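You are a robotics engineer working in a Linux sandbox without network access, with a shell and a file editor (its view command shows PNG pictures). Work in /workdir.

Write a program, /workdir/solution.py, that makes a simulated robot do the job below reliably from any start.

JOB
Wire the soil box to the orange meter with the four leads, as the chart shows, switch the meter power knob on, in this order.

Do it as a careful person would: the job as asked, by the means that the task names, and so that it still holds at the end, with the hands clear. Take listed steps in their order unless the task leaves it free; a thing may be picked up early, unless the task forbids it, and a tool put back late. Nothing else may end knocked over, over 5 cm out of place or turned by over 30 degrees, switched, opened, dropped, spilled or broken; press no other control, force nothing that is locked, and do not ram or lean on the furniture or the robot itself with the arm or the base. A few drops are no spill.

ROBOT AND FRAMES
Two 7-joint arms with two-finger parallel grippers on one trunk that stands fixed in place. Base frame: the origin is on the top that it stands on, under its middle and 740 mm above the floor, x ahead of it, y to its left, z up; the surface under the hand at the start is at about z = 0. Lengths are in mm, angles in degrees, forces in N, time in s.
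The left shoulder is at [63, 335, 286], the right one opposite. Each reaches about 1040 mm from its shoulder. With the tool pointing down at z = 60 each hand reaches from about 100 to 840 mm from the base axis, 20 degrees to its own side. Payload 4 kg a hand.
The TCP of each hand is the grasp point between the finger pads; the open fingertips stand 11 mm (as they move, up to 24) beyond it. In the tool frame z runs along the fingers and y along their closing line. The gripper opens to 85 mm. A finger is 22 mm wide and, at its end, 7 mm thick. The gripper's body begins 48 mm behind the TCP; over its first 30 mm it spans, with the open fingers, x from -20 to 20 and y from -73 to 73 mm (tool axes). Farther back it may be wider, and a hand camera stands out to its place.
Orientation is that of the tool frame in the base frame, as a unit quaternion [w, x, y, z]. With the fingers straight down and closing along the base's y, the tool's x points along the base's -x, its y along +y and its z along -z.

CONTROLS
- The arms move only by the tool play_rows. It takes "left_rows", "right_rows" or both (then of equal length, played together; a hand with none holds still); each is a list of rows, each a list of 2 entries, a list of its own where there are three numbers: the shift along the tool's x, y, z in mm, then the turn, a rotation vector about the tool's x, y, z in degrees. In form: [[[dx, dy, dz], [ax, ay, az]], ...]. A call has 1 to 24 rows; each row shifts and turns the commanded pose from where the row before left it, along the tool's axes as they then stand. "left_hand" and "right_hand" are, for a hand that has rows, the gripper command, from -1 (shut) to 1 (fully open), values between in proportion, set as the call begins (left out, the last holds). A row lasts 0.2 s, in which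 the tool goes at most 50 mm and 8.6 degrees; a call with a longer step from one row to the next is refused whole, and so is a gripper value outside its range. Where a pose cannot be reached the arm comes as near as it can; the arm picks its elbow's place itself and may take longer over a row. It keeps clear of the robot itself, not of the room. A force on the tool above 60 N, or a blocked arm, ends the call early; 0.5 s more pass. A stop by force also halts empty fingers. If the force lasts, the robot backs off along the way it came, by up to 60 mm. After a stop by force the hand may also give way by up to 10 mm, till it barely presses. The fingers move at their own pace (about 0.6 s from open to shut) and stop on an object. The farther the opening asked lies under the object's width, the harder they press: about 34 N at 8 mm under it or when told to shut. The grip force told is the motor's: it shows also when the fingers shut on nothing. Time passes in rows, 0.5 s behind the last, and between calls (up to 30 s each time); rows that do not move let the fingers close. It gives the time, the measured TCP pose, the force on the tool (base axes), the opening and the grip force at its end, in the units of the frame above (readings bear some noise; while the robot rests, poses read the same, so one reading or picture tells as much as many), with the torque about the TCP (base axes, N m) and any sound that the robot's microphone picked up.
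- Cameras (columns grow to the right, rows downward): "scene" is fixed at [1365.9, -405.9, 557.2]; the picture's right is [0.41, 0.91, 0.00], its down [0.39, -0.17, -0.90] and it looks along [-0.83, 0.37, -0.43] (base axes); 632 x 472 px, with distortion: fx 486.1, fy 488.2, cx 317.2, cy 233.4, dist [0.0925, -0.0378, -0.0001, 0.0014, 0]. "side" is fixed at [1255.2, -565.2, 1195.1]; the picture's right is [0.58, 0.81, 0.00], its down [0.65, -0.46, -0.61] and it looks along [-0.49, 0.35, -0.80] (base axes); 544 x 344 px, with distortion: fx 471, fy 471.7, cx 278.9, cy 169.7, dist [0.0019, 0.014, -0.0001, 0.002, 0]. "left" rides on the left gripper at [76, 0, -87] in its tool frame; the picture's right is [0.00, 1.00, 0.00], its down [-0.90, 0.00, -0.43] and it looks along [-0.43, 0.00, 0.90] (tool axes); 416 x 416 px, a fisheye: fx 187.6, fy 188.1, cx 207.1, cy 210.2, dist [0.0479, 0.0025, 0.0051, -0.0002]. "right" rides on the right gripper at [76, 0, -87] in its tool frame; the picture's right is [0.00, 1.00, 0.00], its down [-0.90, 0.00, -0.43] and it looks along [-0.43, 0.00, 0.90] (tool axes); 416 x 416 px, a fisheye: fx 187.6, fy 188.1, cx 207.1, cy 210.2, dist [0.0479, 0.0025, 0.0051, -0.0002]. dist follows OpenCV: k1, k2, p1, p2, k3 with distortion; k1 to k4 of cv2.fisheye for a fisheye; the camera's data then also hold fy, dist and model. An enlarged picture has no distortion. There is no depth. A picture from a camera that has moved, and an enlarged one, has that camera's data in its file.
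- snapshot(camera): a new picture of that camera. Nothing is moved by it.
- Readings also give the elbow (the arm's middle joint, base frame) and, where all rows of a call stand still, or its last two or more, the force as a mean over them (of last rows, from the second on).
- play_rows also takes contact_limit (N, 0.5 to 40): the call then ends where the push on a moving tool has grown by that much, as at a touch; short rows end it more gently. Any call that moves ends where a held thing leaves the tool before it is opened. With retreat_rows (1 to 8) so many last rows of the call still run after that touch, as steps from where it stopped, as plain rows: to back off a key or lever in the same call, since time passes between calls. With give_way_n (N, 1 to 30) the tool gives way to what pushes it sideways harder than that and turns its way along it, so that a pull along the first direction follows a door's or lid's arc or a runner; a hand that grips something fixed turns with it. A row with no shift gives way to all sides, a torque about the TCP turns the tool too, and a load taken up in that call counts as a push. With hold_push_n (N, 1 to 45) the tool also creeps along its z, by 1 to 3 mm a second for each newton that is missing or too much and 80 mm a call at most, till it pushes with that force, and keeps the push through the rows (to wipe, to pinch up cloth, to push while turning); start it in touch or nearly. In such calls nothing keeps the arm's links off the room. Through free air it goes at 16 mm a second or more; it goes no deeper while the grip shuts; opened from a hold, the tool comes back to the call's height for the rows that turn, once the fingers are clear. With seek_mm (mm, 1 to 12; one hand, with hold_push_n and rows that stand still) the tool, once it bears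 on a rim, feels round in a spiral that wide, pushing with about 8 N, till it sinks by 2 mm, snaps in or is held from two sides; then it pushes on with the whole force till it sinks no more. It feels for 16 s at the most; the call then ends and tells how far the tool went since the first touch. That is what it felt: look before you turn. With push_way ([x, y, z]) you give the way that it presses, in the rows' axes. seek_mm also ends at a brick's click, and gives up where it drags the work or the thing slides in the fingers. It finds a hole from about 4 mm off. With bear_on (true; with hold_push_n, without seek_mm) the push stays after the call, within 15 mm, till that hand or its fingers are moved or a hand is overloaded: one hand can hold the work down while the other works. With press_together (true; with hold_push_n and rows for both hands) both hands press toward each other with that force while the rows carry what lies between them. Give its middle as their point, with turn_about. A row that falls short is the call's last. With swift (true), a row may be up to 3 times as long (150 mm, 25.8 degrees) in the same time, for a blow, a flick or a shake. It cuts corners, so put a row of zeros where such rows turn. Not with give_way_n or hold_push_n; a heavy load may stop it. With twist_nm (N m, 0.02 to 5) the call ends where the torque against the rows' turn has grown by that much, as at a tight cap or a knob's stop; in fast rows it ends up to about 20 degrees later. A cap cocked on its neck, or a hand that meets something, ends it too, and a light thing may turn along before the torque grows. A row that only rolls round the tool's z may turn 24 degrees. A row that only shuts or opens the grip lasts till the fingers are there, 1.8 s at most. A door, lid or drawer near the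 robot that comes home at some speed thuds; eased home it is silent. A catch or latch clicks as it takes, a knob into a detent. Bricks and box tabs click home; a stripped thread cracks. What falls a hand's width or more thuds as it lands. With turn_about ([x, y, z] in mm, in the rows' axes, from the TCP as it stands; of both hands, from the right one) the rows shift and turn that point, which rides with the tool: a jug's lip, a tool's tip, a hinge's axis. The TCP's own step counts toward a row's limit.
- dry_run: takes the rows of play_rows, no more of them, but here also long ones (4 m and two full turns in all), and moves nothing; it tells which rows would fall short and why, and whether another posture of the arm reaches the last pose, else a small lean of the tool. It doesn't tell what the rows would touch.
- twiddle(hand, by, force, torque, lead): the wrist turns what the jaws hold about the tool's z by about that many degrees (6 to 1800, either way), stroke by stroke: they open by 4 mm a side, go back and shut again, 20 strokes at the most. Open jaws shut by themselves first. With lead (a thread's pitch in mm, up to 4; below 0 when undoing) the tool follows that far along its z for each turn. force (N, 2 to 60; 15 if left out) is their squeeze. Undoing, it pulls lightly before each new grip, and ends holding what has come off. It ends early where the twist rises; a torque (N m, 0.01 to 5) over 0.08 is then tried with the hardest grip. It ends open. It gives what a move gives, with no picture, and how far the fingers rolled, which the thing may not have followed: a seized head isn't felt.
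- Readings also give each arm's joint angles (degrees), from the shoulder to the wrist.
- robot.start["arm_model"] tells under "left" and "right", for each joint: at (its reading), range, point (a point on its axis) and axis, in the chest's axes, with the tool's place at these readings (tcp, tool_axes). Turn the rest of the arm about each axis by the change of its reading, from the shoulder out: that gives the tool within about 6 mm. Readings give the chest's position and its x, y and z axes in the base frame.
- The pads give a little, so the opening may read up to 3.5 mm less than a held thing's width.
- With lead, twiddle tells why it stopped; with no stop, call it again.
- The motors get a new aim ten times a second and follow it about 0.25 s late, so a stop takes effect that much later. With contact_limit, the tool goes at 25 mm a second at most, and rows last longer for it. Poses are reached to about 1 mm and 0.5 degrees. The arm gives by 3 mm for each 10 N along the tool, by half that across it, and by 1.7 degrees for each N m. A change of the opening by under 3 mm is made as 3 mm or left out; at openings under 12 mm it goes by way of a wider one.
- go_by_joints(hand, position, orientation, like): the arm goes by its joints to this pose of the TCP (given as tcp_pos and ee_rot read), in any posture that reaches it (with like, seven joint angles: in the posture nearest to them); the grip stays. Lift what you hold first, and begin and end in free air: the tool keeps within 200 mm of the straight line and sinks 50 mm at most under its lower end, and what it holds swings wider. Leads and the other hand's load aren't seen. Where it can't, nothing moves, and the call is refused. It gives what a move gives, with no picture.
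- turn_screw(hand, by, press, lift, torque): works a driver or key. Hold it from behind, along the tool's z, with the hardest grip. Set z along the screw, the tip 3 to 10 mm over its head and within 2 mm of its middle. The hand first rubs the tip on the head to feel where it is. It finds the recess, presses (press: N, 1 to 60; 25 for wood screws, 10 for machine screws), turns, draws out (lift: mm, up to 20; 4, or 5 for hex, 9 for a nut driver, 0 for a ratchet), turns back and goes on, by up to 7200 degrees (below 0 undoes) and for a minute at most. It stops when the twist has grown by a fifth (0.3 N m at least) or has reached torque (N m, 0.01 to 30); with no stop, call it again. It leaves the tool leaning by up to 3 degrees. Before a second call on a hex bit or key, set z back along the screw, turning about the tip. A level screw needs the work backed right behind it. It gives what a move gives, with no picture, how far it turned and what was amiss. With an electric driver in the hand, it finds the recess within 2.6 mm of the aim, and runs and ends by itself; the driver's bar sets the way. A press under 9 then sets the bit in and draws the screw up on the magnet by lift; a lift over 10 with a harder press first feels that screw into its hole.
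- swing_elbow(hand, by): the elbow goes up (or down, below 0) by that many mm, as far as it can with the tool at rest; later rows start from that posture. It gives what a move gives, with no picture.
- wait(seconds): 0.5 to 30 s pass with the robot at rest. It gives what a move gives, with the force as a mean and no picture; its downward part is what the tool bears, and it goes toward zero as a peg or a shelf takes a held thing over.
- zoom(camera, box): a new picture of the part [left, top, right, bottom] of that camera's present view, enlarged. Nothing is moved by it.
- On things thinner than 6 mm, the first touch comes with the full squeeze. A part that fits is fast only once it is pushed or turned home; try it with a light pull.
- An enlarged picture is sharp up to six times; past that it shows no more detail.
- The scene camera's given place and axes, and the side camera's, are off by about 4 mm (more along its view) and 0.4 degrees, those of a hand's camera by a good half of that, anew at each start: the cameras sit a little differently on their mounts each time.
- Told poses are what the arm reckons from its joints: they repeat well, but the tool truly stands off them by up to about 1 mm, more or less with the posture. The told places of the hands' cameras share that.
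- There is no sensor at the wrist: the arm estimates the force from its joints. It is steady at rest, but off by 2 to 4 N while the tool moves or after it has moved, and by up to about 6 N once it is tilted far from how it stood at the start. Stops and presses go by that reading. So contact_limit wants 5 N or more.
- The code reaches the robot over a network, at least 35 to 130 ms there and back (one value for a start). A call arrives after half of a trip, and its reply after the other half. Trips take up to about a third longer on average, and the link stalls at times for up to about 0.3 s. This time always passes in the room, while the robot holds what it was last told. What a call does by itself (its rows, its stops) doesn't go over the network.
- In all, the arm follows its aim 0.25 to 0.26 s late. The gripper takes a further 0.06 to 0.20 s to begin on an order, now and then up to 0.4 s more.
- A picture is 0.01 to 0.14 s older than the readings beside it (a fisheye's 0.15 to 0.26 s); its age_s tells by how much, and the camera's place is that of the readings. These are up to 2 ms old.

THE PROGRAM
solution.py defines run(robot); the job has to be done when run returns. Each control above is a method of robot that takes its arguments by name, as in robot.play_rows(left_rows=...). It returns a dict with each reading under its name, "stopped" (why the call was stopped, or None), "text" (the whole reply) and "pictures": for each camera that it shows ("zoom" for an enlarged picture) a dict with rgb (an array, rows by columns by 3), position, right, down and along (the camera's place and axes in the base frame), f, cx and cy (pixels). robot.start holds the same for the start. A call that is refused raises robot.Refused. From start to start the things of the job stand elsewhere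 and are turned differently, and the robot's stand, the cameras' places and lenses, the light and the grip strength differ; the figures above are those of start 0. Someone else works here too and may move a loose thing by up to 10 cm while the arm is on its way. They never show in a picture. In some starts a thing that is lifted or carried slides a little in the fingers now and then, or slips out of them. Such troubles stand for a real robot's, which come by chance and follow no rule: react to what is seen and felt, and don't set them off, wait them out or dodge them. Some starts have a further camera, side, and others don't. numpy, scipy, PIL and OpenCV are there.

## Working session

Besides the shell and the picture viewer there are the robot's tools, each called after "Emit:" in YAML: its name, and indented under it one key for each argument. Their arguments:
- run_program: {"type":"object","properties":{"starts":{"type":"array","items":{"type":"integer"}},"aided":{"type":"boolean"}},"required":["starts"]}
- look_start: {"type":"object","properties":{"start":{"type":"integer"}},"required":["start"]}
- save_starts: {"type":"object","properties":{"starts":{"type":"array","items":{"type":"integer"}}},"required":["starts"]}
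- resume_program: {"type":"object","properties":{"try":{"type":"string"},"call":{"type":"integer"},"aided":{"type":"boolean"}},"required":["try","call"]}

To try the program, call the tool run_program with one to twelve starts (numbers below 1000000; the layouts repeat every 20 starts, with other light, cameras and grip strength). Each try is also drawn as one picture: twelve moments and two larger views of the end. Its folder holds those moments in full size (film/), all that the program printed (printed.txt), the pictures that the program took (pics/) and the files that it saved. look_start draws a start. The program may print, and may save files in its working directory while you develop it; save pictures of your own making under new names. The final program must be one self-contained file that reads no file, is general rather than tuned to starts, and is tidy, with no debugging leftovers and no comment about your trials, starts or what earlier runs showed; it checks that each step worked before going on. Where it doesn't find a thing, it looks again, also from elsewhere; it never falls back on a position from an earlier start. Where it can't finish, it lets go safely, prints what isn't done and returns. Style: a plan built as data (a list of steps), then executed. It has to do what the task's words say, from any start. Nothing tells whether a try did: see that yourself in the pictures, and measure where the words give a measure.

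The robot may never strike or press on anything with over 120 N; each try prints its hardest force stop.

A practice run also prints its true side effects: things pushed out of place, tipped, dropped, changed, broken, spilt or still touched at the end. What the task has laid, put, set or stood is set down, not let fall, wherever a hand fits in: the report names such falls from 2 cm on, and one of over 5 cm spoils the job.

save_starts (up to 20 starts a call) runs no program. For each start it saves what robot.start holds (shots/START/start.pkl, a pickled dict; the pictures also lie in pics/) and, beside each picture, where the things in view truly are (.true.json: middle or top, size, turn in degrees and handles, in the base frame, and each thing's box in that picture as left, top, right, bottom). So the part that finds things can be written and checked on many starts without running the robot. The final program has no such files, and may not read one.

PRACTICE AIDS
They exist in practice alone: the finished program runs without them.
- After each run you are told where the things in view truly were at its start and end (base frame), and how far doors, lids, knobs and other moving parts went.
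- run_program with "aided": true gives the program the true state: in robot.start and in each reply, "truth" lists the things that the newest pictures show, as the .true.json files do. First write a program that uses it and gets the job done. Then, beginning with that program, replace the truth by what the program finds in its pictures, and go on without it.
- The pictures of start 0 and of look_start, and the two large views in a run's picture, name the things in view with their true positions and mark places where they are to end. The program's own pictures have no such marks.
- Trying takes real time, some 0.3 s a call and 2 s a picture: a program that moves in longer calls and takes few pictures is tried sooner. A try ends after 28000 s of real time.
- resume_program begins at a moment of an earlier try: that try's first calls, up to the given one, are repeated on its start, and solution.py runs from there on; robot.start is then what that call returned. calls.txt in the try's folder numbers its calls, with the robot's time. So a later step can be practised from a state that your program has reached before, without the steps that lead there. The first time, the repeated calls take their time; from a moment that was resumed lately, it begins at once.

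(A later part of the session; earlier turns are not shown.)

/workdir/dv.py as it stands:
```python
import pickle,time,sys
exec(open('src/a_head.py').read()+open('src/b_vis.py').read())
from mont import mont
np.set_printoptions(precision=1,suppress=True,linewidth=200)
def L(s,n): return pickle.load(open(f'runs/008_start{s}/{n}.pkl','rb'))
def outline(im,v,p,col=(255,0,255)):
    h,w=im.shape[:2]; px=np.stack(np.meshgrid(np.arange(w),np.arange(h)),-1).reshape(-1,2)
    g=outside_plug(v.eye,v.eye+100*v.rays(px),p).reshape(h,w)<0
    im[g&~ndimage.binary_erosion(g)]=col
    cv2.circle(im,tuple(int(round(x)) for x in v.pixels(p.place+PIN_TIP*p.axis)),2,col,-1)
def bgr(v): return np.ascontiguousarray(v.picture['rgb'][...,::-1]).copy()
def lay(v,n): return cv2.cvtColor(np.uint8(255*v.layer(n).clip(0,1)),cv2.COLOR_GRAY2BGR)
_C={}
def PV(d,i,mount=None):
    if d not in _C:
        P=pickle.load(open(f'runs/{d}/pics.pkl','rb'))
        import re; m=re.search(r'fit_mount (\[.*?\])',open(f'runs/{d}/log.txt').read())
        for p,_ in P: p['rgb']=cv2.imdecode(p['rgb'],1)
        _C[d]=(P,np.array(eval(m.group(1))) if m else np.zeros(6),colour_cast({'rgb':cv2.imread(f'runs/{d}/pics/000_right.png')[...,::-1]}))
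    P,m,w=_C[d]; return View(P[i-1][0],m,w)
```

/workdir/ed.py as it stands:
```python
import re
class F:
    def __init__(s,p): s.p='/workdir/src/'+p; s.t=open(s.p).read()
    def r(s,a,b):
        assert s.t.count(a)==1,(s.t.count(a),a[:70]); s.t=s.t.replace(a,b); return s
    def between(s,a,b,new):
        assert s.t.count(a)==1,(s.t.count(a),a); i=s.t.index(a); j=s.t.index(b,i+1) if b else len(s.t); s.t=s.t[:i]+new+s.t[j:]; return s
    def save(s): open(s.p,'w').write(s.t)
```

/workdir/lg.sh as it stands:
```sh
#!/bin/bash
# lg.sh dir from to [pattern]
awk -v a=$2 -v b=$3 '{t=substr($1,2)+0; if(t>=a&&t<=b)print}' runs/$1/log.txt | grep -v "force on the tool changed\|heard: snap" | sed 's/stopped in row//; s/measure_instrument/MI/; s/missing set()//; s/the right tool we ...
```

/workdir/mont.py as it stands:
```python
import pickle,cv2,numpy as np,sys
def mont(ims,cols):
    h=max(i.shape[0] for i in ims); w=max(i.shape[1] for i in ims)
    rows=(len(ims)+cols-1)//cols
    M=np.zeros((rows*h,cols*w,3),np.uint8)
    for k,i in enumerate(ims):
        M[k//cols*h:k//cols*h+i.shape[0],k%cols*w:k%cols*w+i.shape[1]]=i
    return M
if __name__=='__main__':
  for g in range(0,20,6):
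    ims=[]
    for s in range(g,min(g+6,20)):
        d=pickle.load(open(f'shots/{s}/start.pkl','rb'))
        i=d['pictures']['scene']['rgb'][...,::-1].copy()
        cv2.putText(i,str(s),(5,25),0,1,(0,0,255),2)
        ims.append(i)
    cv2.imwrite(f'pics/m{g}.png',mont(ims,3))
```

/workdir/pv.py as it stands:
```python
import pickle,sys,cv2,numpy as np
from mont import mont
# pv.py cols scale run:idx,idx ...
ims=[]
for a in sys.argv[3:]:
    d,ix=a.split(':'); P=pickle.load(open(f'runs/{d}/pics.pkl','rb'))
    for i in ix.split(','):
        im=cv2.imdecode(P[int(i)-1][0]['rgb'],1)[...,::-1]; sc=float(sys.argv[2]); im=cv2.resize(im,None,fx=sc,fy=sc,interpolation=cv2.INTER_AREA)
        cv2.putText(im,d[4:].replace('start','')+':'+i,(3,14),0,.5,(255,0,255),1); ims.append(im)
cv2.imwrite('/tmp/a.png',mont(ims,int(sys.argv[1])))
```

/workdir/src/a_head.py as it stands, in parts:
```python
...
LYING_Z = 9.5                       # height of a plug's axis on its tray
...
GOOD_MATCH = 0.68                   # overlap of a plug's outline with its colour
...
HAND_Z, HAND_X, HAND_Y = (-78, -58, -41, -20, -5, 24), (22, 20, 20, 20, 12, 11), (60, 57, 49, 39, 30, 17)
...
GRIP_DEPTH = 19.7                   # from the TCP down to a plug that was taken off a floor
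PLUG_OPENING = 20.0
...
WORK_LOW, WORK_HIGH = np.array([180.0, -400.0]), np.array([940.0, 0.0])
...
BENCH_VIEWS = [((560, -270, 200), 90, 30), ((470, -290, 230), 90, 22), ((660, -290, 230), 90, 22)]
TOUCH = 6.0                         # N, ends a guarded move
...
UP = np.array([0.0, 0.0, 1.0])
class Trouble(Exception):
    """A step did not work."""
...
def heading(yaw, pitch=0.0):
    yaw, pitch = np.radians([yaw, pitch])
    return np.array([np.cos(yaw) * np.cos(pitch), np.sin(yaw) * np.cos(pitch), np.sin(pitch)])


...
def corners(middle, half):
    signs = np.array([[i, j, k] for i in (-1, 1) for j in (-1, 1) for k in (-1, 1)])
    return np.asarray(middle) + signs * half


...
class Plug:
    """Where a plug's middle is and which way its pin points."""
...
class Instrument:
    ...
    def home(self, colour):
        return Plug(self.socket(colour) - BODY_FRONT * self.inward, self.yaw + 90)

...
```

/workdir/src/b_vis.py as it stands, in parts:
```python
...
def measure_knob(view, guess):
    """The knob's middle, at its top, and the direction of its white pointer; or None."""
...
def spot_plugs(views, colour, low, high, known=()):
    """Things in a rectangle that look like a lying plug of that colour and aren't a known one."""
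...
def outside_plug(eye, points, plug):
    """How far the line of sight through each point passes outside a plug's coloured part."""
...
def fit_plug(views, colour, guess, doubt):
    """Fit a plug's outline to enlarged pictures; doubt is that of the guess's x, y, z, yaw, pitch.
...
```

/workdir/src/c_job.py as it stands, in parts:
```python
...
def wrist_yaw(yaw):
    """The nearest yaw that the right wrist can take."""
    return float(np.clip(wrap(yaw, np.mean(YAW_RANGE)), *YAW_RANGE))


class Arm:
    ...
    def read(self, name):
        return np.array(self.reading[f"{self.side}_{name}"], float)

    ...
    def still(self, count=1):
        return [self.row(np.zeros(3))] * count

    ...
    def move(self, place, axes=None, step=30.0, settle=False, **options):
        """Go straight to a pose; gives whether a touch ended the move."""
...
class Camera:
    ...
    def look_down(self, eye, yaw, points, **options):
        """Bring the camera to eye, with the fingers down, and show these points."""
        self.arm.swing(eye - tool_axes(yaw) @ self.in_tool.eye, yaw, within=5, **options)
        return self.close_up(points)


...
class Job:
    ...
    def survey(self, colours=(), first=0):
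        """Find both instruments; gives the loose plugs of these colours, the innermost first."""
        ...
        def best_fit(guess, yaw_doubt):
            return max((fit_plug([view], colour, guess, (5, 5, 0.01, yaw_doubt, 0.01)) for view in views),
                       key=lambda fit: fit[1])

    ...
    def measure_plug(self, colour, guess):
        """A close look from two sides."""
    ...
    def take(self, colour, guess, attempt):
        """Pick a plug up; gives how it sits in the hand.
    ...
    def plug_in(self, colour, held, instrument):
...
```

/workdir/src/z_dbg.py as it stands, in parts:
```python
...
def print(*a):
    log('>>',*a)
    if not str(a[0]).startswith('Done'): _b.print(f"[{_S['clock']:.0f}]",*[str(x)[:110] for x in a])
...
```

```bash
cd /workdir; for s in 0 1 2 3; do echo "-- $s"; grep -B3 "Trying again" runs/010_start$s/log.txt | grep -E "survey|Trying" | sed 's/  */ /g' | cut -c1-150; grep measure_knob runs/010_start$s/log.txt| cut -c1-120; done; ./lg.sh 010_start1 70 225 "measure_plug|landing|look_at|Try|press"
```

```text
-- 0
[308s c268 p69] survey {'green': [P[ 471.9 -147.9 9.5] y82.9 p0.0, P[ 494.5 -316.4 9.5] y18.9 p-0.0]}
[313s c272 p71] >> Trying again: the green plug isn't where it was seen
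[363s c320 p84] survey {'yellow': [P[ 693. -148.2 9.5] y97.4 p0.0, P[ 640.1 -222.7 9.5] y156.7 p-0.0]}
[368s c324 p86] >> Trying again: the yellow plug isn't where it was seen
[374s c331 p90] survey {'yellow': [P[ 699.3 -146.8 9.5] y93.2 p0.0, P[ 640.1 -223. 9.5] y156.8 p-0.0]}
[381s c335 p92] >> Trying again: the yellow plug isn't where it was seen
[386s c342 p96] survey {'yellow': [P[ 677.8 -146.4 9.5] y97.8 p0.0, P[ 641.9 -223.3 9.5] y155.7 p0.0]}
[393s c348 p98] >> Trying again: there is no room for the hand at the plug
[398s c355 p102] survey {'yellow': [P[ 693.1 -149.6 9.5] y97.5 p0.0, P[ 640.2 -223. 9.5] y156.4 p-0.0]}
[405s c359 p104] >> Trying again: the yellow plug isn't where it was seen
[460s c406 p118] measure_knob None
[461s c408 p119] measure_knob None
-- 1
[94s c71 p26] >> Trying again: the fingers don't get round the yellow plug
[113s c88 p32] >> Trying again: the fingers don't get round the yellow plug
[138s c109 p38] >> Trying again: the fingers don't get round the yellow plug
[207s c170 p53] >> Trying again: the fingers don't get round the red plug
[448s c384 p102] survey {'yellow': [P[ 691.3 -142.7 9.5] y96.0 p0.0, P[ 634.4 -213.9 9.5] y167.9 p0.0]}
[453s c388 p104] >> Trying again: the yellow plug isn't where it was seen
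[459s c395 p108] survey {'yellow': [P[ 698.1 -145.5 9.5] y93.4 p0.0, P[ 634.5 -214. 9.5] y168.2 p-0.0]}
[466s c399 p110] >> Trying again: the yellow plug isn't where it was seen
[526s c453 p124] measure_knob (array([470.4, -78.1, 109. ]), 151.0)
[539s c461 p125] measure_knob (array([469.5, -78.2, 109. ]), 30.0)
-- 2
[348s c266 p69] survey {'green': [P[ 472.1 -142.6 9.5] y84.4 p0.0, P[ 486. -300.6 9.5] y18.5 p-0.0]}
[353s c270 p71] >> Trying again: the green plug isn't where it was seen
[421s c326 p84] survey {'yellow': [P[ 689.3 -145.9 9.5] y96.4 p0.0, P[ 632.3 -235.3 9.5] y165.8 p0.0]}
[428s c330 p86] >> Trying again: the yellow plug isn't where it was seen
[495s c378 p100] measure_knob (array([467.5, -79. , 109. ]), 149.0)
[512s c388 p101] measure_knob (array([465.5, -78.5, 109. ]), 28.0)
-- 3
[288s c235 p60] >> Trying again: the right hand doesn't get to [901. -70. 138.]
[405s c317 p82] survey {'yellow': [P[ 694.3 -146.8 9.5] y97.6 p0.0, P[ 638.8 -225.6 9.5] y169.2 p0.0]}
[412s c322 p84] >> Trying again: the yellow plug isn't where it was seen
[470s c373 p98] measure_knob (array([469.7, -79.3, 109. ]), 149.0)
[485s c382 p99] measure_knob (array([467.8, -79.9, 109. ]), 29.0)
[73s c53 p20] press_home True 7.6/3 7.6/3 7.8/9 8.7/9 10.4/12 end 12.71 
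[86s c66 p26] measure_plug yellow P[642.7 -172.9 7.1] y180.7 p0.0 TRUE [642.0, -173.0, 10.0] y180.0 t90
[86s c66 p26] landing (0, 20.0, -7) 0
[94s c71 p26] >> Trying again: the fingers don't get round the yellow plug
[105s c83 p32] measure_plug yellow P[642.4 -174.9 6.7] y181.3 p0.0 TRUE [641.0, -174.0, 10.0] y181.0 t90
[105s c83 p32] landing (0, 20.0, -4) 0
[113s c88 p32] >> Trying again: the fingers don't get round the yellow plug
[125s c100 p38] measure_plug yellow P[642.5 -177.9 7.3] y183.1 p0.0 TRUE [642.0, -178.0, 10.0] y183.0 t90
[125s c100 p38] landing (-33, 20.0, -6) 0
[138s c109 p38] >> Trying again: the fingers don't get round the yellow plug
[150s c121 p44] measure_plug yellow P[642.2 -178.4 8. ] y183.9 p0.0 TRUE [641.0, -178.0, 10.0] y183.0 t90
[150s c121 p44] landing (0, 20.0, -3) 0
[160s c129 p45] look_at_hand P[6.1 0.3 -22.2] y0.3 p0.0 0.82 12.2
[165s c132 p46] look_at_hand P[5.6 0.6 -22.2] y0.3 p0.0 0.81 12.2
[173s c137 p47] look_at_hand P[5.2 1.1 -22.2] y1.0 p0.0 0.76 12.2
[187s c152 p47] press_home True 3.0/2 9.2/3 9.3/6 9.3/9 9.4/11 9.7/12 10.0/15 10.3/16 10.6/18 11.0/21 11.7/22 end 15.85 
[199s c165 p53] measure_plug red P[437.3 -218.6 6.9] y2.8 p4.1 TRUE [440.0, -217.0, 10.0] y2.0 t90
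[199s c165 p53] landing (0, 20.0, 0) 0
[207s c170 p53] >> Trying again: the fingers don't get round the red plug
[218s c182 p59] measure_plug red P[437.4 -218. 7.6] y3.2 p0.0 TRUE [440.0, -217.0, 10.0] y3.0 t90
[218s c182 p59] landing (0, 20.0, 0) 0
```

```bash
cd /workdir; grep -h fit_mount runs/009_start{0,1,7}/log.txt runs/010_start{0,1,2,3}/log.txt; for s in 0 1 2 3; do grep measure_plug runs/010_start$s/log.txt | python3 -c "
import sys,re
for l in sys.stdin:
    m=re.search(r'P\[(.*?)\] y(\S+) p(\S+) TRUE \[(.*?)\]',l)
    if m: p=list(map(float,m[1].split())); print(p[2],end=' ')
print()"; grep look_at_hand runs/010_start$s/log.txt | sed 's/.*P\[ *//; s/\].*//' | awk '{print $3}' | uniq | tr '\n' ' '; echo; grep press_home runs/010_start$s/log.txt | sed 's/.*end//' | tr '\n' ' '; echo; done;  python3 pv.py 4 1 010_start0:118,119,82,69 010_start1:124,125,12,11
```

```text
[33s c19 p11] fit_mount [0.39, -2.97, -2.13, -0.06, 0.1, -0.25] 8
[32s c19 p11] fit_mount [0.89, 2.65, 1.65, 0.18, -0.01, -0.36] 8
[33s c19 p11] fit_mount [-0.09, 1.54, 0.05, -0.07, 0.05, -0.65] 8
[34s c19 p11] fit_mount [0.66, -2.75, -0.94, 0.04, 0.03, -0.1] 8
[33s c19 p11] fit_mount [0.41, 1.8, 3.0, 0.11, 0.18, -0.72] 8
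[35s c19 p11] fit_mount [0.18, -0.47, 0.78, 0.03, 0.53, -0.1] 8
[34s c19 p11] fit_mount [-0.9, -1.68, 0.92, -0.07, -0.04, -0.07] 8
9.9 8.3 9.3 9.2 8.5 9.5 11.3 38.9 9.3 
-19.5 -21.5 -21. -20.4 -21.6 -20. -18.1 -20.1 
 13.52   15.31   13.53   14.95   14.79   13.98   13.10   14.13  
9.6 7.1 6.7 7.3 8.0 6.9 7.6 8.5 8.6 8.0 8.5 8.8 
-22.3 -22.2 -22.4 -20.8 -21.1 -20.8 -21.2 -20.6 
 12.71   15.85   16.59   15.79   16.01   13.96   16.62   14.62  
9.2 10.8 8.9 10.8 10.9 11.4 10.2 10.8 
-22. -19.5 -21.4 -19.2 -18.1 -19.5 -18.6 
 13.72   12.16   15.65   11.25   11.35   10.00   13.85   12.53  
9.1 8.9 10.9 12.2 8.5 9.8 11.5 11.5 
-21.8 -21. -19.2 -17.3 -21.3 -19.4 -18.6 -17.6 
 12.92   13.73   10.66   10.76   13.52   13.19   11.53   10.45  
```

View /tmp/a.png

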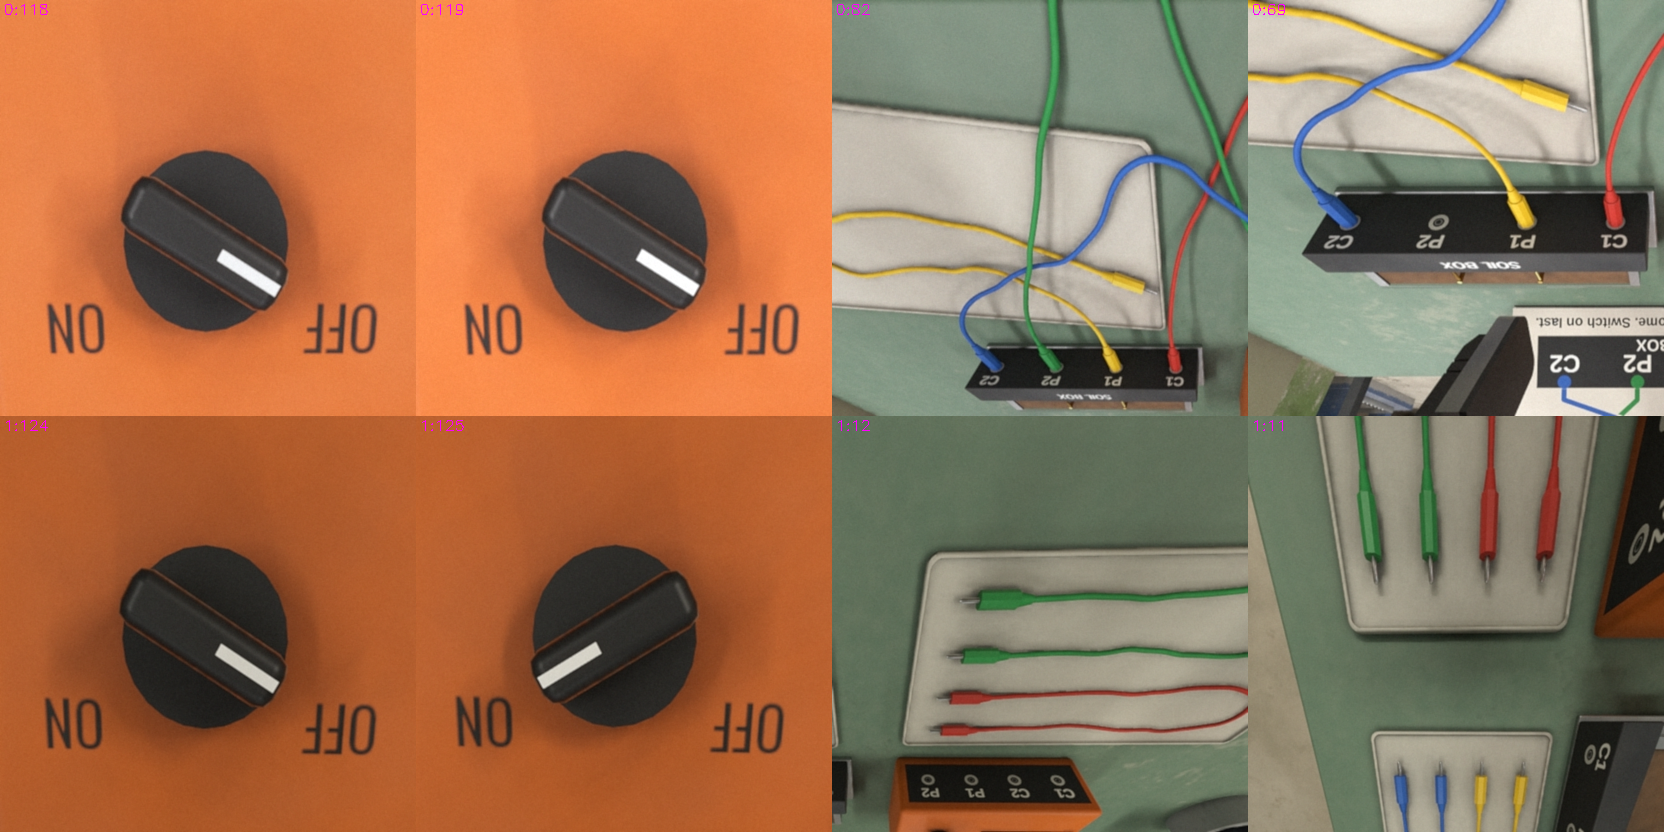

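```bash
cd /workdir; python3 - <<'E'
from ed import F
f=F('b_vis.py')
f.r('''            self.layers["dark"] = 1 - value\n''','''            self.layers["grey"] = 1 - saturation\n''').r('is "white" or is "dark"','is "white" or is "grey"')
f.r('''ndimage.label(view.read("dark", grid) > 0.7)''','''ndimage.label(ndimage.binary_closing(view.read("grey", grid) > 0.62, iterations=3))''')
f.save()
f=F('c_job.py')
f.r('''        fits = [best_fit(guess, 10) for guess in spot_plugs(views, colour, WORK_LOW, WORK_HIGH, seated + plugs)]
        return plugs + [plug for plug, match in fits if match > GOOD_MATCH - 0.08]
''','''        for guess in spot_plugs(views, colour, WORK_LOW, WORK_HIGH, seated + plugs):
            plug, match = best_fit(guess, 10)
            if match > GOOD_MATCH - 0.08 and all(outside_plug(views[0].eye, plug.place[None], other) > 3
                                                 for other in seated + plugs):
                plugs.append(plug)
        return plugs
''')
f.between('    def measure_plug','    def clear_lean','''    def measure_plug(self, colour, candidates):
        """The first candidate that a close look from two sides bears out, and those pictures."""
        seated = [i.home(colour).place for i in self.instruments if colour in i.seated]
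        for rough in candidates:
            yaw = wrist_yaw(rough.yaw)
            views = [self.camera.look_down(rough.place + 215 * UP + side * heading(yaw + 90), yaw,
                                           corners(rough.place, [60, 60, 0]), opening=PLUG_OPENING)
                     for side in (-40, 40)]
            guesses = [Plug(rough.place + shift * rough.axis, rough.yaw + turn)
                       for shift in (-12, 0, 12) for turn in (0, 180)]
            plug, match = max((fit_plug(views, colour, guess, (5, 5, 5, 10, 8)) for guess in guesses),
                              key=lambda fit: fit[1])
            if match > GOOD_MATCH and all(np.linalg.norm(plug.place - place) > 15 for place in seated):
                return Plug(plug.place, plug.yaw, plug.pitch if abs(plug.pitch) > 5 else 0.0), views
        raise Trouble(f"no loose {colour} plug is found")

''')
f.r("def take(self, colour, guess, attempt):","def take(self, colour, candidates, attempt):").r("self.measure_plug(colour, guess)","self.measure_plug(colour, candidates)")
f.r('''        if arm.move(grip + 4 * down, step=3, contact_limit=TOUCH):
            arm.move(arm.place + 0.6 * UP)
''','''        touched = arm.move(grip + 5 * down, step=3, contact_limit=TOUCH)
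        if touched:
            arm.move(arm.place + 0.6 * UP)
''')
f.r('''        if not 9.5 < width < 13.5 or held.place[2] < -GRIP_DEPTH - 3:
            raise Trouble(f"the fingers don't get round the {colour} plug")
''','''        felt = GRIP_DEPTH + HAND_Y[-1] * abs(np.sin(np.radians(roll)))     # if they touched the plug's floor
        perched = place[2] - felt > LYING_Z + 2.5 and -held.place[2] > felt + 2.5
        if perched or not 9.5 < width < 13.5:
            raise Trouble(f"the fingers don't get round the {colour} plug")
        if touched and (ahead or abs(held.place[2] + felt) < 3.5):
            held.place[2] = -felt
''')
f.r('''                plugs = self.survey([colour], first=attempt % len(BENCH_VIEWS))[colour]
                if not plugs:
                    raise Trouble(f"no loose {colour} plug is found")
                self.plug_in(colour, self.take(colour, plugs[0], attempt), instrument)
''','''                plugs = self.survey([colour], first=attempt % len(BENCH_VIEWS))[colour]
                if attempt > 2:
                    plugs.reverse()
                self.plug_in(colour, self.take(colour, plugs, attempt), instrument)
''')
f.r("+ self.still(settle)","+ self.still(2 * settle)")
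f.save()
F('a_head.py').r("GRIP_DEPTH = 19.7","GRIP_DEPTH = 19.4").r("TRIES = 5","TRIES = 6").save()
E
./build.sh; cat > t2.py <<'E'
from dv import *
for d,i in (('010_start0',118),('010_start0',119),('010_start1',124),('010_start1',125),('010_start2',100),('010_start2',101),('010_start3',98),('010_start3',99)):
    print(measure_knob(PV(d,i),np.array([468.,-80,96])))
E
python3 t2.py; ./lg.sh 010_start2 380 520 "MI|press|landing"; ./lg.sh 010_start0 405 520 "MI"; for s in 0 1 2 3; do grep landing runs/010_start$s/log.txt | sed 's/.*landing//' | tr '\n' ' '; echo; done
```

```text
989 main.py
(array([469.3, -79.5, 109. ]), 149.0)
(array([468.9, -79.3, 109. ]), 149.0)
(array([469.7, -77.8, 109. ]), 151.0)
(array([470.2, -77.9, 109. ]), 30.0)
(array([466.7, -78.6, 109. ]), 149.0)
(array([466.6, -78. , 109. ]), 28.0)
(array([469. , -78.9, 109. ]), 149.0)
(array([468.5, -79.5, 109. ]), 29.0)
[414s c317 p80] press_home True 2.5/3 7.2/2 7.2/5 7.1/7 7.2/10 7.2/12 7.2/14 7.6/16 8.2/18 8.5/19 9.1/22 9.1/24 9.4/25 11.4/27 end 13.85 
[421s c325 p83] MI meter [409.6 -133.1] 0.37 True 3 ['m0.89', 'r0.78', 'm0.87', 'm0.88']
[421s c326 p84] MI soil box [706.4 -127.1] -0.36 True 4 ['m0.82', 'm0.80', 'm0.85', 'm0.85']
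[433s c336 p89] MI meter [408.7 -130.9] 0.39 True 3 ['m0.87', 'r0.79', 'm0.89', 'm0.85']
[433s c337 p90] MI soil box [705.9 -126.1] -0.47 True 4 ['m0.83', 'm0.83', 'm0.86', 'm0.87']
[439s c341 p92] landing (0, 20.0, 0) 599
[480s c366 p95] press_home True -0.9/2 7.4/3 7.5/7 7.5/11 7.6/13 8.4/17 end 12.53 
[488s c374 p98] MI meter [404.6 -130.5] -0.52 True 4 ['m0.89', 'm0.86', 'm0.87', 'm0.87']
[488s c375 p99] MI soil box [706.6 -126.4] -0.29 True 4 ['m0.82', 'm0.80', 'm0.84', 'm0.85']
[410s c365 p107] MI meter [409.4 -131.7] -0.28 True 3 ['m0.86', 'r0.55', 'm0.88', 'm0.84']
[410s c366 p108] MI soil box [708.2 -129.5] 0.02 True 4 ['m0.81', 'm0.78', 'm0.86', 'm0.87']
[452s c402 p116] MI meter [410.3 -132. ] 0.06 True 4 ['m0.87', 'm0.83', 'm0.86', 'm0.87']
[452s c403 p117] MI soil box [708.3 -129.7] 0.13 True 4 ['m0.80', 'm0.76', 'm0.84', 'm0.84']
 (0, 20.0, 0) 0  (0, 20.0, 0) 0  (0, 20.0, 0) 0  (0, 20.0, 0) 50  (0, 20.0, 0) 0  (0, 20.0, 0) 0  (0, 20.0, 0) 310  (0, 20.0, 0) 399 
 (0, 20.0, 9) 0  (0, 20.0, -7) 0  (0, 20.0, -4) 0  (-33, 20.0, -6) 0  (0, 20.0, -3) 0  (0, 20.0, 0) 0  (0, 20.0, 0) 0  (0, 20.0, 0) 71  (0, 20.0, 0) 0  (0, 20.0, 0) 0  (0, 20.0, 0) 310  (-33, 20.0, 0) 462 
 (0, 20.0, 6) 0  (0, 20.0, 0) 0  (0, 20.0, 0) 0  (0, 20.0, 0) 0  (0, 20.0, 0) 0  (0, 20.0, 0) 0  (0, 20.0, 0) 298  (0, 20.0, 0) 599 
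 (0, 20.0, 9) 0  (0, 20.0, 0) 0  (0, 20.0, 0) 0  (0, 20.0, 0) 0  (0, 20.0, 0) 0  (0, 20.0, 0) 0  (0, 20.0, 0) 244  (0, 20.0, 0) 447 
```

Emit:
run_program:
  starts: [24,25,26,28,29,30,31,32]
  aided: false

```text
start 24: the program ran to its end; ended at 519 s after 396 calls; force stops 0; side effects: none; picture: runs/011_start24/film.png
truly, at the start (base frame, mm): red lead middle [314.0, -215.0, 6.0]; red plug middle [476.0, -232.0, 10.0], turned -89.0 degrees; red plug middle [476.0, -192.0, 10.0], turned -89.0 degrees; yellow lead middle [818.0, -210.0, 6.0]; yellow plug middle [655.0, -230.0, 10.0], turned 90.0 degrees; yellow plug middle [655.0, -190.0, 10.0], turned 90.0 degrees; green lead middle [315.0, -295.0, 6.0]; green plug middle [478.0, -312.0, 10.0], turned -89.0 degrees; green plug middle [477.0, -272.0, 10.0], turned -89.0 degrees; blue lead middle [817.0, -290.0, 6.0]; blue plug middle [655.0, -310.0, 10.0], turned 90.0 degrees; blue plug middle [655.0, -270.0, 10.0], turned 90.0 degrees; meter power knob middle [470.0, -78.0, 97.0], turned to 0.0 degrees (shut 0.0, open 120.0); resistivity meter middle [410.0, -65.0, 44.0], turned 0.0 degrees; wiring chart middle [571.0, 204.0, 133.0], turned 3.0 degrees; left lead tray middle [344.0, -255.0, 4.0], turned 1.0 degrees
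truly, at the end (base frame, mm): red lead middle [476.0, -284.0, 16.0]; red plug middle [604.0, -138.0, 40.0], turned -1.0 degrees; red plug middle [333.0, -141.0, 40.0], turned 0.0 degrees; yellow lead middle [567.0, -250.0, 22.0]; yellow plug middle [433.0, -141.0, 40.0], turned 0.0 degrees; yellow plug middle [674.0, -139.0, 40.0], turned -1.0 degrees; green lead middle [617.0, -287.0, 17.0]; green plug middle [744.0, -139.0, 40.0], turned -1.0 degrees; green plug middle [483.0, -142.0, 40.0], turned 0.0 degrees; blue lead middle [596.0, -247.0, 21.0]; blue plug middle [383.0, -141.0, 40.0], turned 0.0 degrees; blue plug middle [813.0, -140.0, 40.0], turned -1.0 degrees; meter power knob middle [468.0, -77.0, 97.0], turned to 120.0 degrees (shut 0.0, open 120.0); soil box middle [709.0, -84.0, 35.0], turned 0.0 degrees; resistivity meter middle [408.0, -64.0, 44.0], turned 0.0 degrees; left lead tray middle [344.0, -255.0, 4.0], turned 1.0 degrees
truly, parts that move: meter power knob turns from 0 (shut) to 120 (open) degrees: 0 at the start, 0 to 120 on the way, 120 at the end
[321] Trying again: the right hand doesn't get to [897. -72. 138.]
end 519.2 real 1081

start 25: the program ran to its end; ended at 19 s after 9 calls; force stops 0; side effects: none; picture: runs/011_start25/film.png
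truly, at the start (base frame, mm): red lead middle [308.0, -221.0, 6.0]; red plug middle [472.0, -226.0, 10.0], turned -85.0 degrees; red plug middle [469.0, -187.0, 10.0], turned -85.0 degrees; yellow lead middle [817.0, -224.0, 6.0]; yellow plug middle [653.0, -231.0, 10.0], turned 85.0 degrees; yellow plug middle [656.0, -191.0, 10.0], turned 85.0 degrees; green lead middle [315.0, -300.0, 6.0]; green plug middle [479.0, -306.0, 10.0], turned -85.0 degrees; green plug middle [475.0, -266.0, 10.0], turned -85.0 degrees; blue lead middle [810.0, -304.0, 6.0]; blue plug middle [646.0, -310.0, 10.0], turned 85.0 degrees; blue plug middle [649.0, -270.0, 10.0], turned 85.0 degrees; meter power knob middle [470.0, -78.0, 97.0], turned to 0.0 degrees (shut 0.0, open 120.0); resistivity meter middle [410.0, -65.0, 44.0], turned 0.0 degrees; left lead tray middle [341.0, -258.0, 4.0], turned 5.0 degrees; wiring chart middle [552.0, 198.0, 133.0], turned 1.0 degrees
truly, at the end (base frame, mm): red lead middle [308.0, -221.0, 6.0]; red plug middle [472.0, -226.0, 10.0], turned -85.0 degrees; red plug middle [469.0, -187.0, 10.0], turned -85.0 degrees; yellow lead middle [817.0, -224.0, 6.0]; yellow plug middle [653.0, -231.0, 10.0], turned 85.0 degrees; yellow plug middle [656.0, -191.0, 10.0], turned 85.0 degrees; green lead middle [315.0, -300.0, 6.0]; green plug middle [479.0, -306.0, 10.0], turned -85.0 degrees; green plug middle [475.0, -266.0, 10.0], turned -85.0 degrees; blue lead middle [810.0, -304.0, 6.0]; blue plug middle [646.0, -310.0, 10.0], turned 85.0 degrees; blue plug middle [649.0, -270.0, 10.0], turned 85.0 degrees; meter power knob middle [470.0, -78.0, 97.0], turned to 0.0 degrees (shut 0.0, open 120.0); resistivity meter middle [410.0, -65.0, 44.0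], turned 0.0 degrees; left lead tray middle [341.0, -258.0, 4.0], turned 5.0 degrees; soil box middle [709.0, -81.0, 35.0], turned 1.0 degrees
truly, parts that move: meter power knob turns from 0 (shut) to 120 (open) degrees: 0 at the start, 0 to 0 on the way, 0 at the end
[19] Stopped: the chart can't be read
[19] Not done: read the chart; calibrate the hand camera; plug the red lead into the meter; plug the yellow lead in
 ~~~~~~~~~~^^
  File "solution.py", line 899, in let_go
    arm.grip(max(PLUG_OPENING + 4, float(arm.read("width"))))
    ~~~~~~~~^^^^^^^^^^^^^^^^^^^^^^^^^^^^^^^^^^^^^^^^^^^^^^^^^
  File "solution.py", line 549, in grip
    self.play(self.still(), opening=opening)
    ~~~~~~~~~^^^^^^^^^^^^^^^^^^^^^^^^^^^^^^^
  File "solution.py", line 506, in play
    self.reading = self.robot.play_rows(**{f"{self.side}_rows": rows}, **hand, **options)
                   ~~~~~~~~~~~~~~~~~~~~^^^^^^^^^^^^^^^^^^^^^^^^^^^^^^^^^^^^^^^^^^^^^^^^^^
  File "solution.py", line 1005, in f
    r=getattr(s.r,n)(**k); _S['calls']+=1; _S['clock']=r.get('clock',_S['clock'])
           ~~~~~~~~~~~~^^
Refused: 1.0047058823529413 is not a number from -1 to 1

end 18.6 real 17

start 26: the program ran to its end; ended at 19 s after 9 calls; force stops 0; side effects: none; picture: runs/011_start26/film.png
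truly, at the start (base frame, mm): red lead middle [311.0, -206.0, 6.0]; red plug middle [473.0, -232.0, 10.0], turned -92.0 degrees; red plug middle [474.0, -192.0, 10.0], turned -92.0 degrees; yellow lead middle [805.0, -205.0, 6.0]; yellow plug middle [642.0, -225.0, 10.0], turned 90.0 degrees; yellow plug middle [642.0, -185.0, 10.0], turned 90.0 degrees; green lead middle [308.0, -286.0, 6.0]; green plug middle [470.0, -312.0, 10.0], turned -92.0 degrees; green plug middle [471.0, -272.0, 10.0], turned -92.0 degrees; blue lead middle [805.0, -285.0, 6.0]; blue plug middle [642.0, -305.0, 10.0], turned 90.0 degrees; blue plug middle [642.0, -265.0, 10.0], turned 90.0 degrees; meter power knob middle [470.0, -78.0, 97.0], turned to 0.0 degrees (shut 0.0, open 120.0); resistivity meter middle [410.0, -65.0, 44.0], turned 0.0 degrees; wiring chart middle [599.0, 206.0, 133.0], turned 4.0 degrees; left lead tray middle [339.0, -248.0, 4.0], turned -2.0 degrees
truly, at the end (base frame, mm): red lead middle [311.0, -206.0, 6.0]; red plug middle [473.0, -232.0, 10.0], turned -92.0 degrees; red plug middle [474.0, -192.0, 10.0], turned -92.0 degrees; yellow lead middle [805.0, -205.0, 6.0]; yellow plug middle [642.0, -225.0, 10.0], turned 90.0 degrees; yellow plug middle [642.0, -185.0, 10.0], turned 90.0 degrees; green lead middle [308.0, -286.0, 6.0]; green plug middle [470.0, -312.0, 10.0], turned -92.0 degrees; green plug middle [471.0, -272.0, 10.0], turned -92.0 degrees; blue lead middle [805.0, -285.0, 6.0]; blue plug middle [642.0, -305.0, 10.0], turned 90.0 degrees; blue plug middle [642.0, -265.0, 10.0], turned 90.0 degrees; meter power knob middle [470.0, -78.0, 97.0], turned to 0.0 degrees (shut 0.0, open 120.0); resistivity meter middle [410.0, -65.0, 44.0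], turned 0.0 degrees; left lead tray middle [339.0, -248.0, 4.0], turned -2.0 degrees; soil box middle [710.0, -85.0, 35.0], turned 0.0 degrees
truly, parts that move: meter power knob turns from 0 (shut) to 120 (open) degrees: 0 at the start, 0 to 0 on the way, 0 at the end
[19] Stopped: the chart can't be read
[19] Not done: read the chart; calibrate the hand camera; plug the red lead into the meter; plug the yellow lead in
 ~~~~~~~~~~^^
  File "solution.py", line 899, in let_go
    arm.grip(max(PLUG_OPENING + 4, float(arm.read("width"))))
    ~~~~~~~~^^^^^^^^^^^^^^^^^^^^^^^^^^^^^^^^^^^^^^^^^^^^^^^^^
  File "solution.py", line 549, in grip
    self.play(self.still(), opening=opening)
    ~~~~~~~~~^^^^^^^^^^^^^^^^^^^^^^^^^^^^^^^
  File "solution.py", line 506, in play
    self.reading = self.robot.play_rows(**{f"{self.side}_rows": rows}, **hand, **options)
                   ~~~~~~~~~~~~~~~~~~~~^^^^^^^^^^^^^^^^^^^^^^^^^^^^^^^^^^^^^^^^^^^^^^^^^^
  File "solution.py", line 1005, in f
    r=getattr(s.r,n)(**k); _S['calls']+=1; _S['clock']=r.get('clock',_S['clock'])
           ~~~~~~~~~~~~^^
Refused: 1.0047058823529413 is not a number from -1 to 1

end 19.0 real 16

start 28: the program ran to its end; ended at 489 s after 376 calls; force stops 0; side effects: none; picture: runs/011_start28/film.png
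truly, at the start (base frame, mm): red lead middle [295.0, -194.0, 6.0]; red plug middle [458.0, -211.0, 10.0], turned -89.0 degrees; red plug middle [457.0, -171.0, 10.0], turned -89.0 degrees; yellow lead middle [805.0, -228.0, 6.0]; yellow plug middle [642.0, -241.0, 10.0], turned 87.0 degrees; yellow plug middle [643.0, -201.0, 10.0], turned 87.0 degrees; green lead middle [296.0, -274.0, 6.0]; green plug middle [459.0, -291.0, 10.0], turned -89.0 degrees; green plug middle [459.0, -251.0, 10.0], turned -89.0 degrees; blue lead middle [801.0, -308.0, 6.0]; blue plug middle [638.0, -321.0, 10.0], turned 87.0 degrees; blue plug middle [640.0, -281.0, 10.0], turned 87.0 degrees; meter power knob middle [470.0, -78.0, 97.0], turned to 0.0 degrees (shut 0.0, open 120.0); resistivity meter middle [410.0, -65.0, 44.0], turned 0.0 degrees; wiring chart middle [581.0, 209.0, 133.0], turned 1.0 degrees; left lead tray middle [325.0, -233.0, 4.0], turned 1.0 degrees
truly, at the end (base frame, mm): red lead middle [476.0, -284.0, 16.0]; red plug middle [603.0, -137.0, 40.0], turned 0.0 degrees; red plug middle [335.0, -142.0, 40.0], turned 0.0 degrees; yellow lead middle [568.0, -252.0, 19.0]; yellow plug middle [435.0, -142.0, 40.0], turned 0.0 degrees; yellow plug middle [673.0, -137.0, 40.0], turned 0.0 degrees; green lead middle [619.0, -286.0, 17.0]; green plug middle [743.0, -137.0, 40.0], turned 0.0 degrees; green plug middle [485.0, -143.0, 40.0], turned 0.0 degrees; blue lead middle [598.0, -249.0, 20.0]; blue plug middle [385.0, -143.0, 40.0], turned 1.0 degrees; blue plug middle [813.0, -138.0, 40.0], turned -1.0 degrees; meter power knob middle [470.0, -78.0, 97.0], turned to 120.0 degrees (shut 0.0, open 120.0); soil box middle [708.0, -83.0, 35.0], turned 0.0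 degrees; resistivity meter middle [410.0, -65.0, 44.0], turned 0.0 degrees; right lead tray middle [774.0, -266.0, 4.0], turned -3.0 degrees
truly, parts that move: meter power knob turns from 0 (shut) to 120 (open) degrees: 0 at the start, 0 to 120 on the way, 120 at the end
end 488.7 real 1026

start 29: the program ran to its end; ended at 449 s after 354 calls; force stops 0; side effects: none; picture: runs/011_start29/film.png
truly, at the start (base frame, mm): red lead middle [300.0, -218.0, 6.0]; red plug middle [463.0, -218.0, 10.0], turned -83.0 degrees; red plug middle [459.0, -178.0, 10.0], turned -83.0 degrees; yellow lead middle [811.0, -212.0, 6.0]; yellow plug middle [649.0, -233.0, 10.0], turned 90.0 degrees; yellow plug middle [648.0, -193.0, 10.0], turned 90.0 degrees; green lead middle [309.0, -297.0, 6.0]; green plug middle [473.0, -297.0, 10.0], turned -83.0 degrees; green plug middle [468.0, -257.0, 10.0], turned -83.0 degrees; blue lead middle [811.0, -292.0, 6.0]; blue plug middle [649.0, -313.0, 10.0], turned 90.0 degrees; blue plug middle [649.0, -273.0, 10.0], turned 90.0 degrees; meter power knob middle [470.0, -78.0, 97.0], turned to 0.0 degrees (shut 0.0, open 120.0); wiring chart middle [531.0, 205.0, 133.0], turned 0.0 degrees; resistivity meter middle [410.0, -65.0, 44.0], turned 0.0 degrees; left lead tray middle [334.0, -254.0, 4.0], turned 7.0 degrees
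truly, at the end (base frame, mm): red lead middle [472.0, -286.0, 16.0]; red plug middle [605.0, -140.0, 40.0], turned 0.0 degrees; red plug middle [335.0, -142.0, 40.0], turned 0.0 degrees; yellow lead middle [569.0, -250.0, 19.0]; yellow plug middle [435.0, -142.0, 40.0], turned 0.0 degrees; yellow plug middle [675.0, -140.0, 40.0], turned 0.0 degrees; green lead middle [618.0, -289.0, 17.0]; green plug middle [745.0, -140.0, 40.0], turned 0.0 degrees; green plug middle [485.0, -143.0, 40.0], turned 0.0 degrees; blue lead middle [598.0, -249.0, 21.0]; blue plug middle [385.0, -143.0, 40.0], turned 1.0 degrees; blue plug middle [815.0, -140.0, 40.0], turned -1.0 degrees; meter power knob middle [470.0, -78.0, 97.0], turned to 120.0 degrees (shut 0.0, open 120.0); soil box middle [710.0, -85.0, 35.0], turned 0.0 degrees; resistivity meter middle [410.0, -65.0, 44.0], turned 0.0 degrees; right lead tray middle [782.0, -252.0, 4.0], turned 0.0 degrees
truly, parts that move: meter power knob turns from 0 (shut) to 120 (open) degrees: 0 at the start, 0 to 120 on the way, 120 at the end
end 448.6 real 939

start 30: the program ran to its end; ended at 522 s after 385 calls; force stops 0; side effects: none; picture: runs/011_start30/film.png
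truly, at the start (base frame, mm): red lead middle [295.0, -209.0, 6.0]; red plug middle [456.0, -237.0, 10.0], turned -93.0 degrees; red plug middle [458.0, -197.0, 10.0], turned -93.0 degrees; yellow lead middle [821.0, -219.0, 6.0]; yellow plug middle [657.0, -231.0, 10.0], turned 87.0 degrees; yellow plug middle [659.0, -191.0, 10.0], turned 87.0 degrees; green lead middle [290.0, -289.0, 6.0]; green plug middle [452.0, -317.0, 10.0], turned -93.0 degrees; green plug middle [454.0, -277.0, 10.0], turned -93.0 degrees; blue lead middle [817.0, -299.0, 6.0]; blue plug middle [653.0, -311.0, 10.0], turned 87.0 degrees; blue plug middle [655.0, -271.0, 10.0], turned 87.0 degrees; meter power knob middle [470.0, -78.0, 97.0], turned to 0.0 degrees (shut 0.0, open 120.0); wiring chart middle [498.0, 206.0, 133.0], turned 0.0 degrees; resistivity meter middle [410.0, -65.0, 44.0], turned 0.0 degrees; left lead tray middle [322.0, -251.0, 4.0], turned -3.0 degrees
truly, at the end (base frame, mm): red lead middle [475.0, -285.0, 16.0]; red plug middle [604.0, -138.0, 40.0], turned -1.0 degrees; red plug middle [336.0, -142.0, 40.0], turned 1.0 degrees; yellow lead middle [569.0, -250.0, 22.0]; yellow plug middle [436.0, -141.0, 40.0], turned 0.0 degrees; yellow plug middle [674.0, -139.0, 40.0], turned -1.0 degrees; green lead middle [618.0, -287.0, 17.0]; green plug middle [744.0, -139.0, 40.0], turned -1.0 degrees; green plug middle [486.0, -140.0, 40.0], turned 1.0 degrees; blue lead middle [599.0, -249.0, 20.0]; blue plug middle [387.0, -142.0, 40.0], turned 1.0 degrees; blue plug middle [814.0, -140.0, 40.0], turned -1.0 degrees; meter power knob middle [471.0, -76.0, 97.0], turned to 120.0 degrees (shut 0.0, open 120.0); wiring chart middle [498.0, 206.0, 133.0],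 turned 0.0 degrees; soil box middle [709.0, -84.0, 35.0], turned 0.0 degrees; resistivity meter middle [411.0, -64.0, 44.0], turned 1.0 degrees
truly, parts that move: meter power knob turns from 0 (shut) to 120 (open) degrees: 0 at the start, 0 to 120 on the way, 120 at the end
[318] Trying again: the right hand doesn't get to [897. -76. 138.]
end 521.5 real 1096

start 31: the program ran to its end; ended at 506 s after 368 calls; force stops 0; side effects: none; picture: runs/011_start31/film.png
truly, at the start (base frame, mm): red lead middle [315.0, -215.0, 6.0]; red plug middle [478.0, -234.0, 10.0], turned -90.0 degrees; red plug middle [478.0, -195.0, 10.0], turned -90.0 degrees; yellow lead middle [805.0, -215.0, 6.0]; yellow plug middle [642.0, -236.0, 10.0], turned 90.0 degrees; yellow plug middle [642.0, -195.0, 10.0], turned 90.0 degrees; green lead middle [315.0, -295.0, 6.0]; green plug middle [478.0, -314.0, 10.0], turned -90.0 degrees; green plug middle [478.0, -275.0, 10.0], turned -90.0 degrees; blue lead middle [805.0, -295.0, 6.0]; blue plug middle [642.0, -316.0, 10.0], turned 90.0 degrees; blue plug middle [642.0, -275.0, 10.0], turned 90.0 degrees; meter power knob middle [470.0, -78.0, 97.0], turned to 0.0 degrees (shut 0.0, open 120.0); wiring chart middle [529.0, 205.0, 133.0], turned 0.0 degrees; resistivity meter middle [410.0, -65.0, 44.0], turned 0.0 degrees; left lead tray middle [345.0, -255.0, 4.0], turned 0.0 degrees
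truly, at the end (base frame, mm): red lead middle [475.0, -287.0, 18.0]; red plug middle [605.0, -140.0, 40.0], turned 0.0 degrees; red plug middle [335.0, -142.0, 40.0], turned 0.0 degrees; yellow lead middle [569.0, -249.0, 20.0]; yellow plug middle [435.0, -143.0, 40.0], turned 0.0 degrees; yellow plug middle [675.0, -140.0, 40.0], turned 0.0 degrees; green lead middle [613.0, -289.0, 17.0]; green plug middle [745.0, -140.0, 40.0], turned -1.0 degrees; green plug middle [485.0, -142.0, 40.0], turned 0.0 degrees; blue lead middle [599.0, -248.0, 22.0]; blue plug middle [385.0, -143.0, 40.0], turned 0.0 degrees; blue plug middle [815.0, -140.0, 40.0], turned -1.0 degrees; meter power knob middle [470.0, -78.0, 97.0], turned to 120.0 degrees (shut 0.0, open 120.0); wiring chart middle [529.0, 205.0, 133.0], turned 0.0 degrees; resistivity meter middle [410.0, -65.0, 44.0], turned 0.0 degrees; soil box middle [710.0, -85.0, 35.0], turned 0.0 degrees
truly, parts that move: meter power knob turns from 0 (shut) to 120 (open) degrees: 0 at the start, 0 to 120 on the way, 120 at the end
end 506.4 real 1022

start 32: the program ran to its end; ended at 713 s after 559 calls; force stops 0; side effects: none; picture: runs/011_start32/film.png
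truly, at the start (base frame, mm): red lead middle [300.0, -203.0, 6.0]; red plug middle [461.0, -231.0, 10.0], turned -93.0 degrees; red plug middle [464.0, -192.0, 10.0], turned -93.0 degrees; yellow lead middle [815.0, -207.0, 6.0]; yellow plug middle [651.0, -219.0, 10.0], turned 87.0 degrees; yellow plug middle [653.0, -179.0, 10.0], turned 87.0 degrees; green lead middle [295.0, -282.0, 6.0]; green plug middle [457.0, -311.0, 10.0], turned -93.0 degrees; green plug middle [459.0, -271.0, 10.0], turned -93.0 degrees; blue lead middle [810.0, -287.0, 6.0]; blue plug middle [647.0, -299.0, 10.0], turned 87.0 degrees; blue plug middle [649.0, -259.0, 10.0], turned 87.0 degrees; meter power knob middle [470.0, -78.0, 97.0], turned to 0.0 degrees (shut 0.0, open 120.0); wiring chart middle [561.0, 204.0, 133.0], turned 2.0 degrees; resistivity meter middle [410.0, -65.0, 44.0], turned 0.0 degrees; left lead tray middle [327.0, -244.0, 4.0], turned -3.0 degrees
truly, at the end (base frame, mm): red lead middle [480.0, -285.0, 16.0]; red plug middle [602.0, -139.0, 40.0], turned -1.0 degrees; red plug middle [337.0, -141.0, 40.0], turned 1.0 degrees; yellow lead middle [575.0, -237.0, 20.0]; yellow plug middle [437.0, -140.0, 40.0], turned 1.0 degrees; yellow plug middle [672.0, -138.0, 40.0], turned -1.0 degrees; green lead middle [612.0, -287.0, 15.0]; green plug middle [742.0, -139.0, 40.0], turned -1.0 degrees; green plug middle [487.0, -140.0, 40.0], turned 1.0 degrees; blue lead middle [599.0, -247.0, 20.0]; blue plug middle [387.0, -141.0, 40.0], turned 1.0 degrees; blue plug middle [812.0, -140.0, 40.0], turned -1.0 degrees; meter power knob middle [471.0, -76.0, 97.0], turned to 120.0 degrees (shut 0.0, open 120.0); wiring chart middle [561.0, 204.0, 133.0],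 turned 2.0 degrees; soil box middle [708.0, -84.0, 35.0], turned 0.0 degrees; right lead tray middle [763.0, -229.0, 4.0], turned -5.0 degrees
truly, parts that move: meter power knob turns from 0 (shut) to 120 (open) degrees: 0 at the start, 0 to 120 on the way, 120 at the end
[337] Trying again: the blue plug sits badly in the hand
[414] Trying again: the blue plug sits badly in the hand
[447] Trying again: the fingers don't get round the blue plug
[468] Trying again: the fingers don't get round the blue plug
[524] Trying again: stopped in row 1 (right hand): the held thing left the tool; the commanded pose is now the measu
end 713.2 real 1623
```

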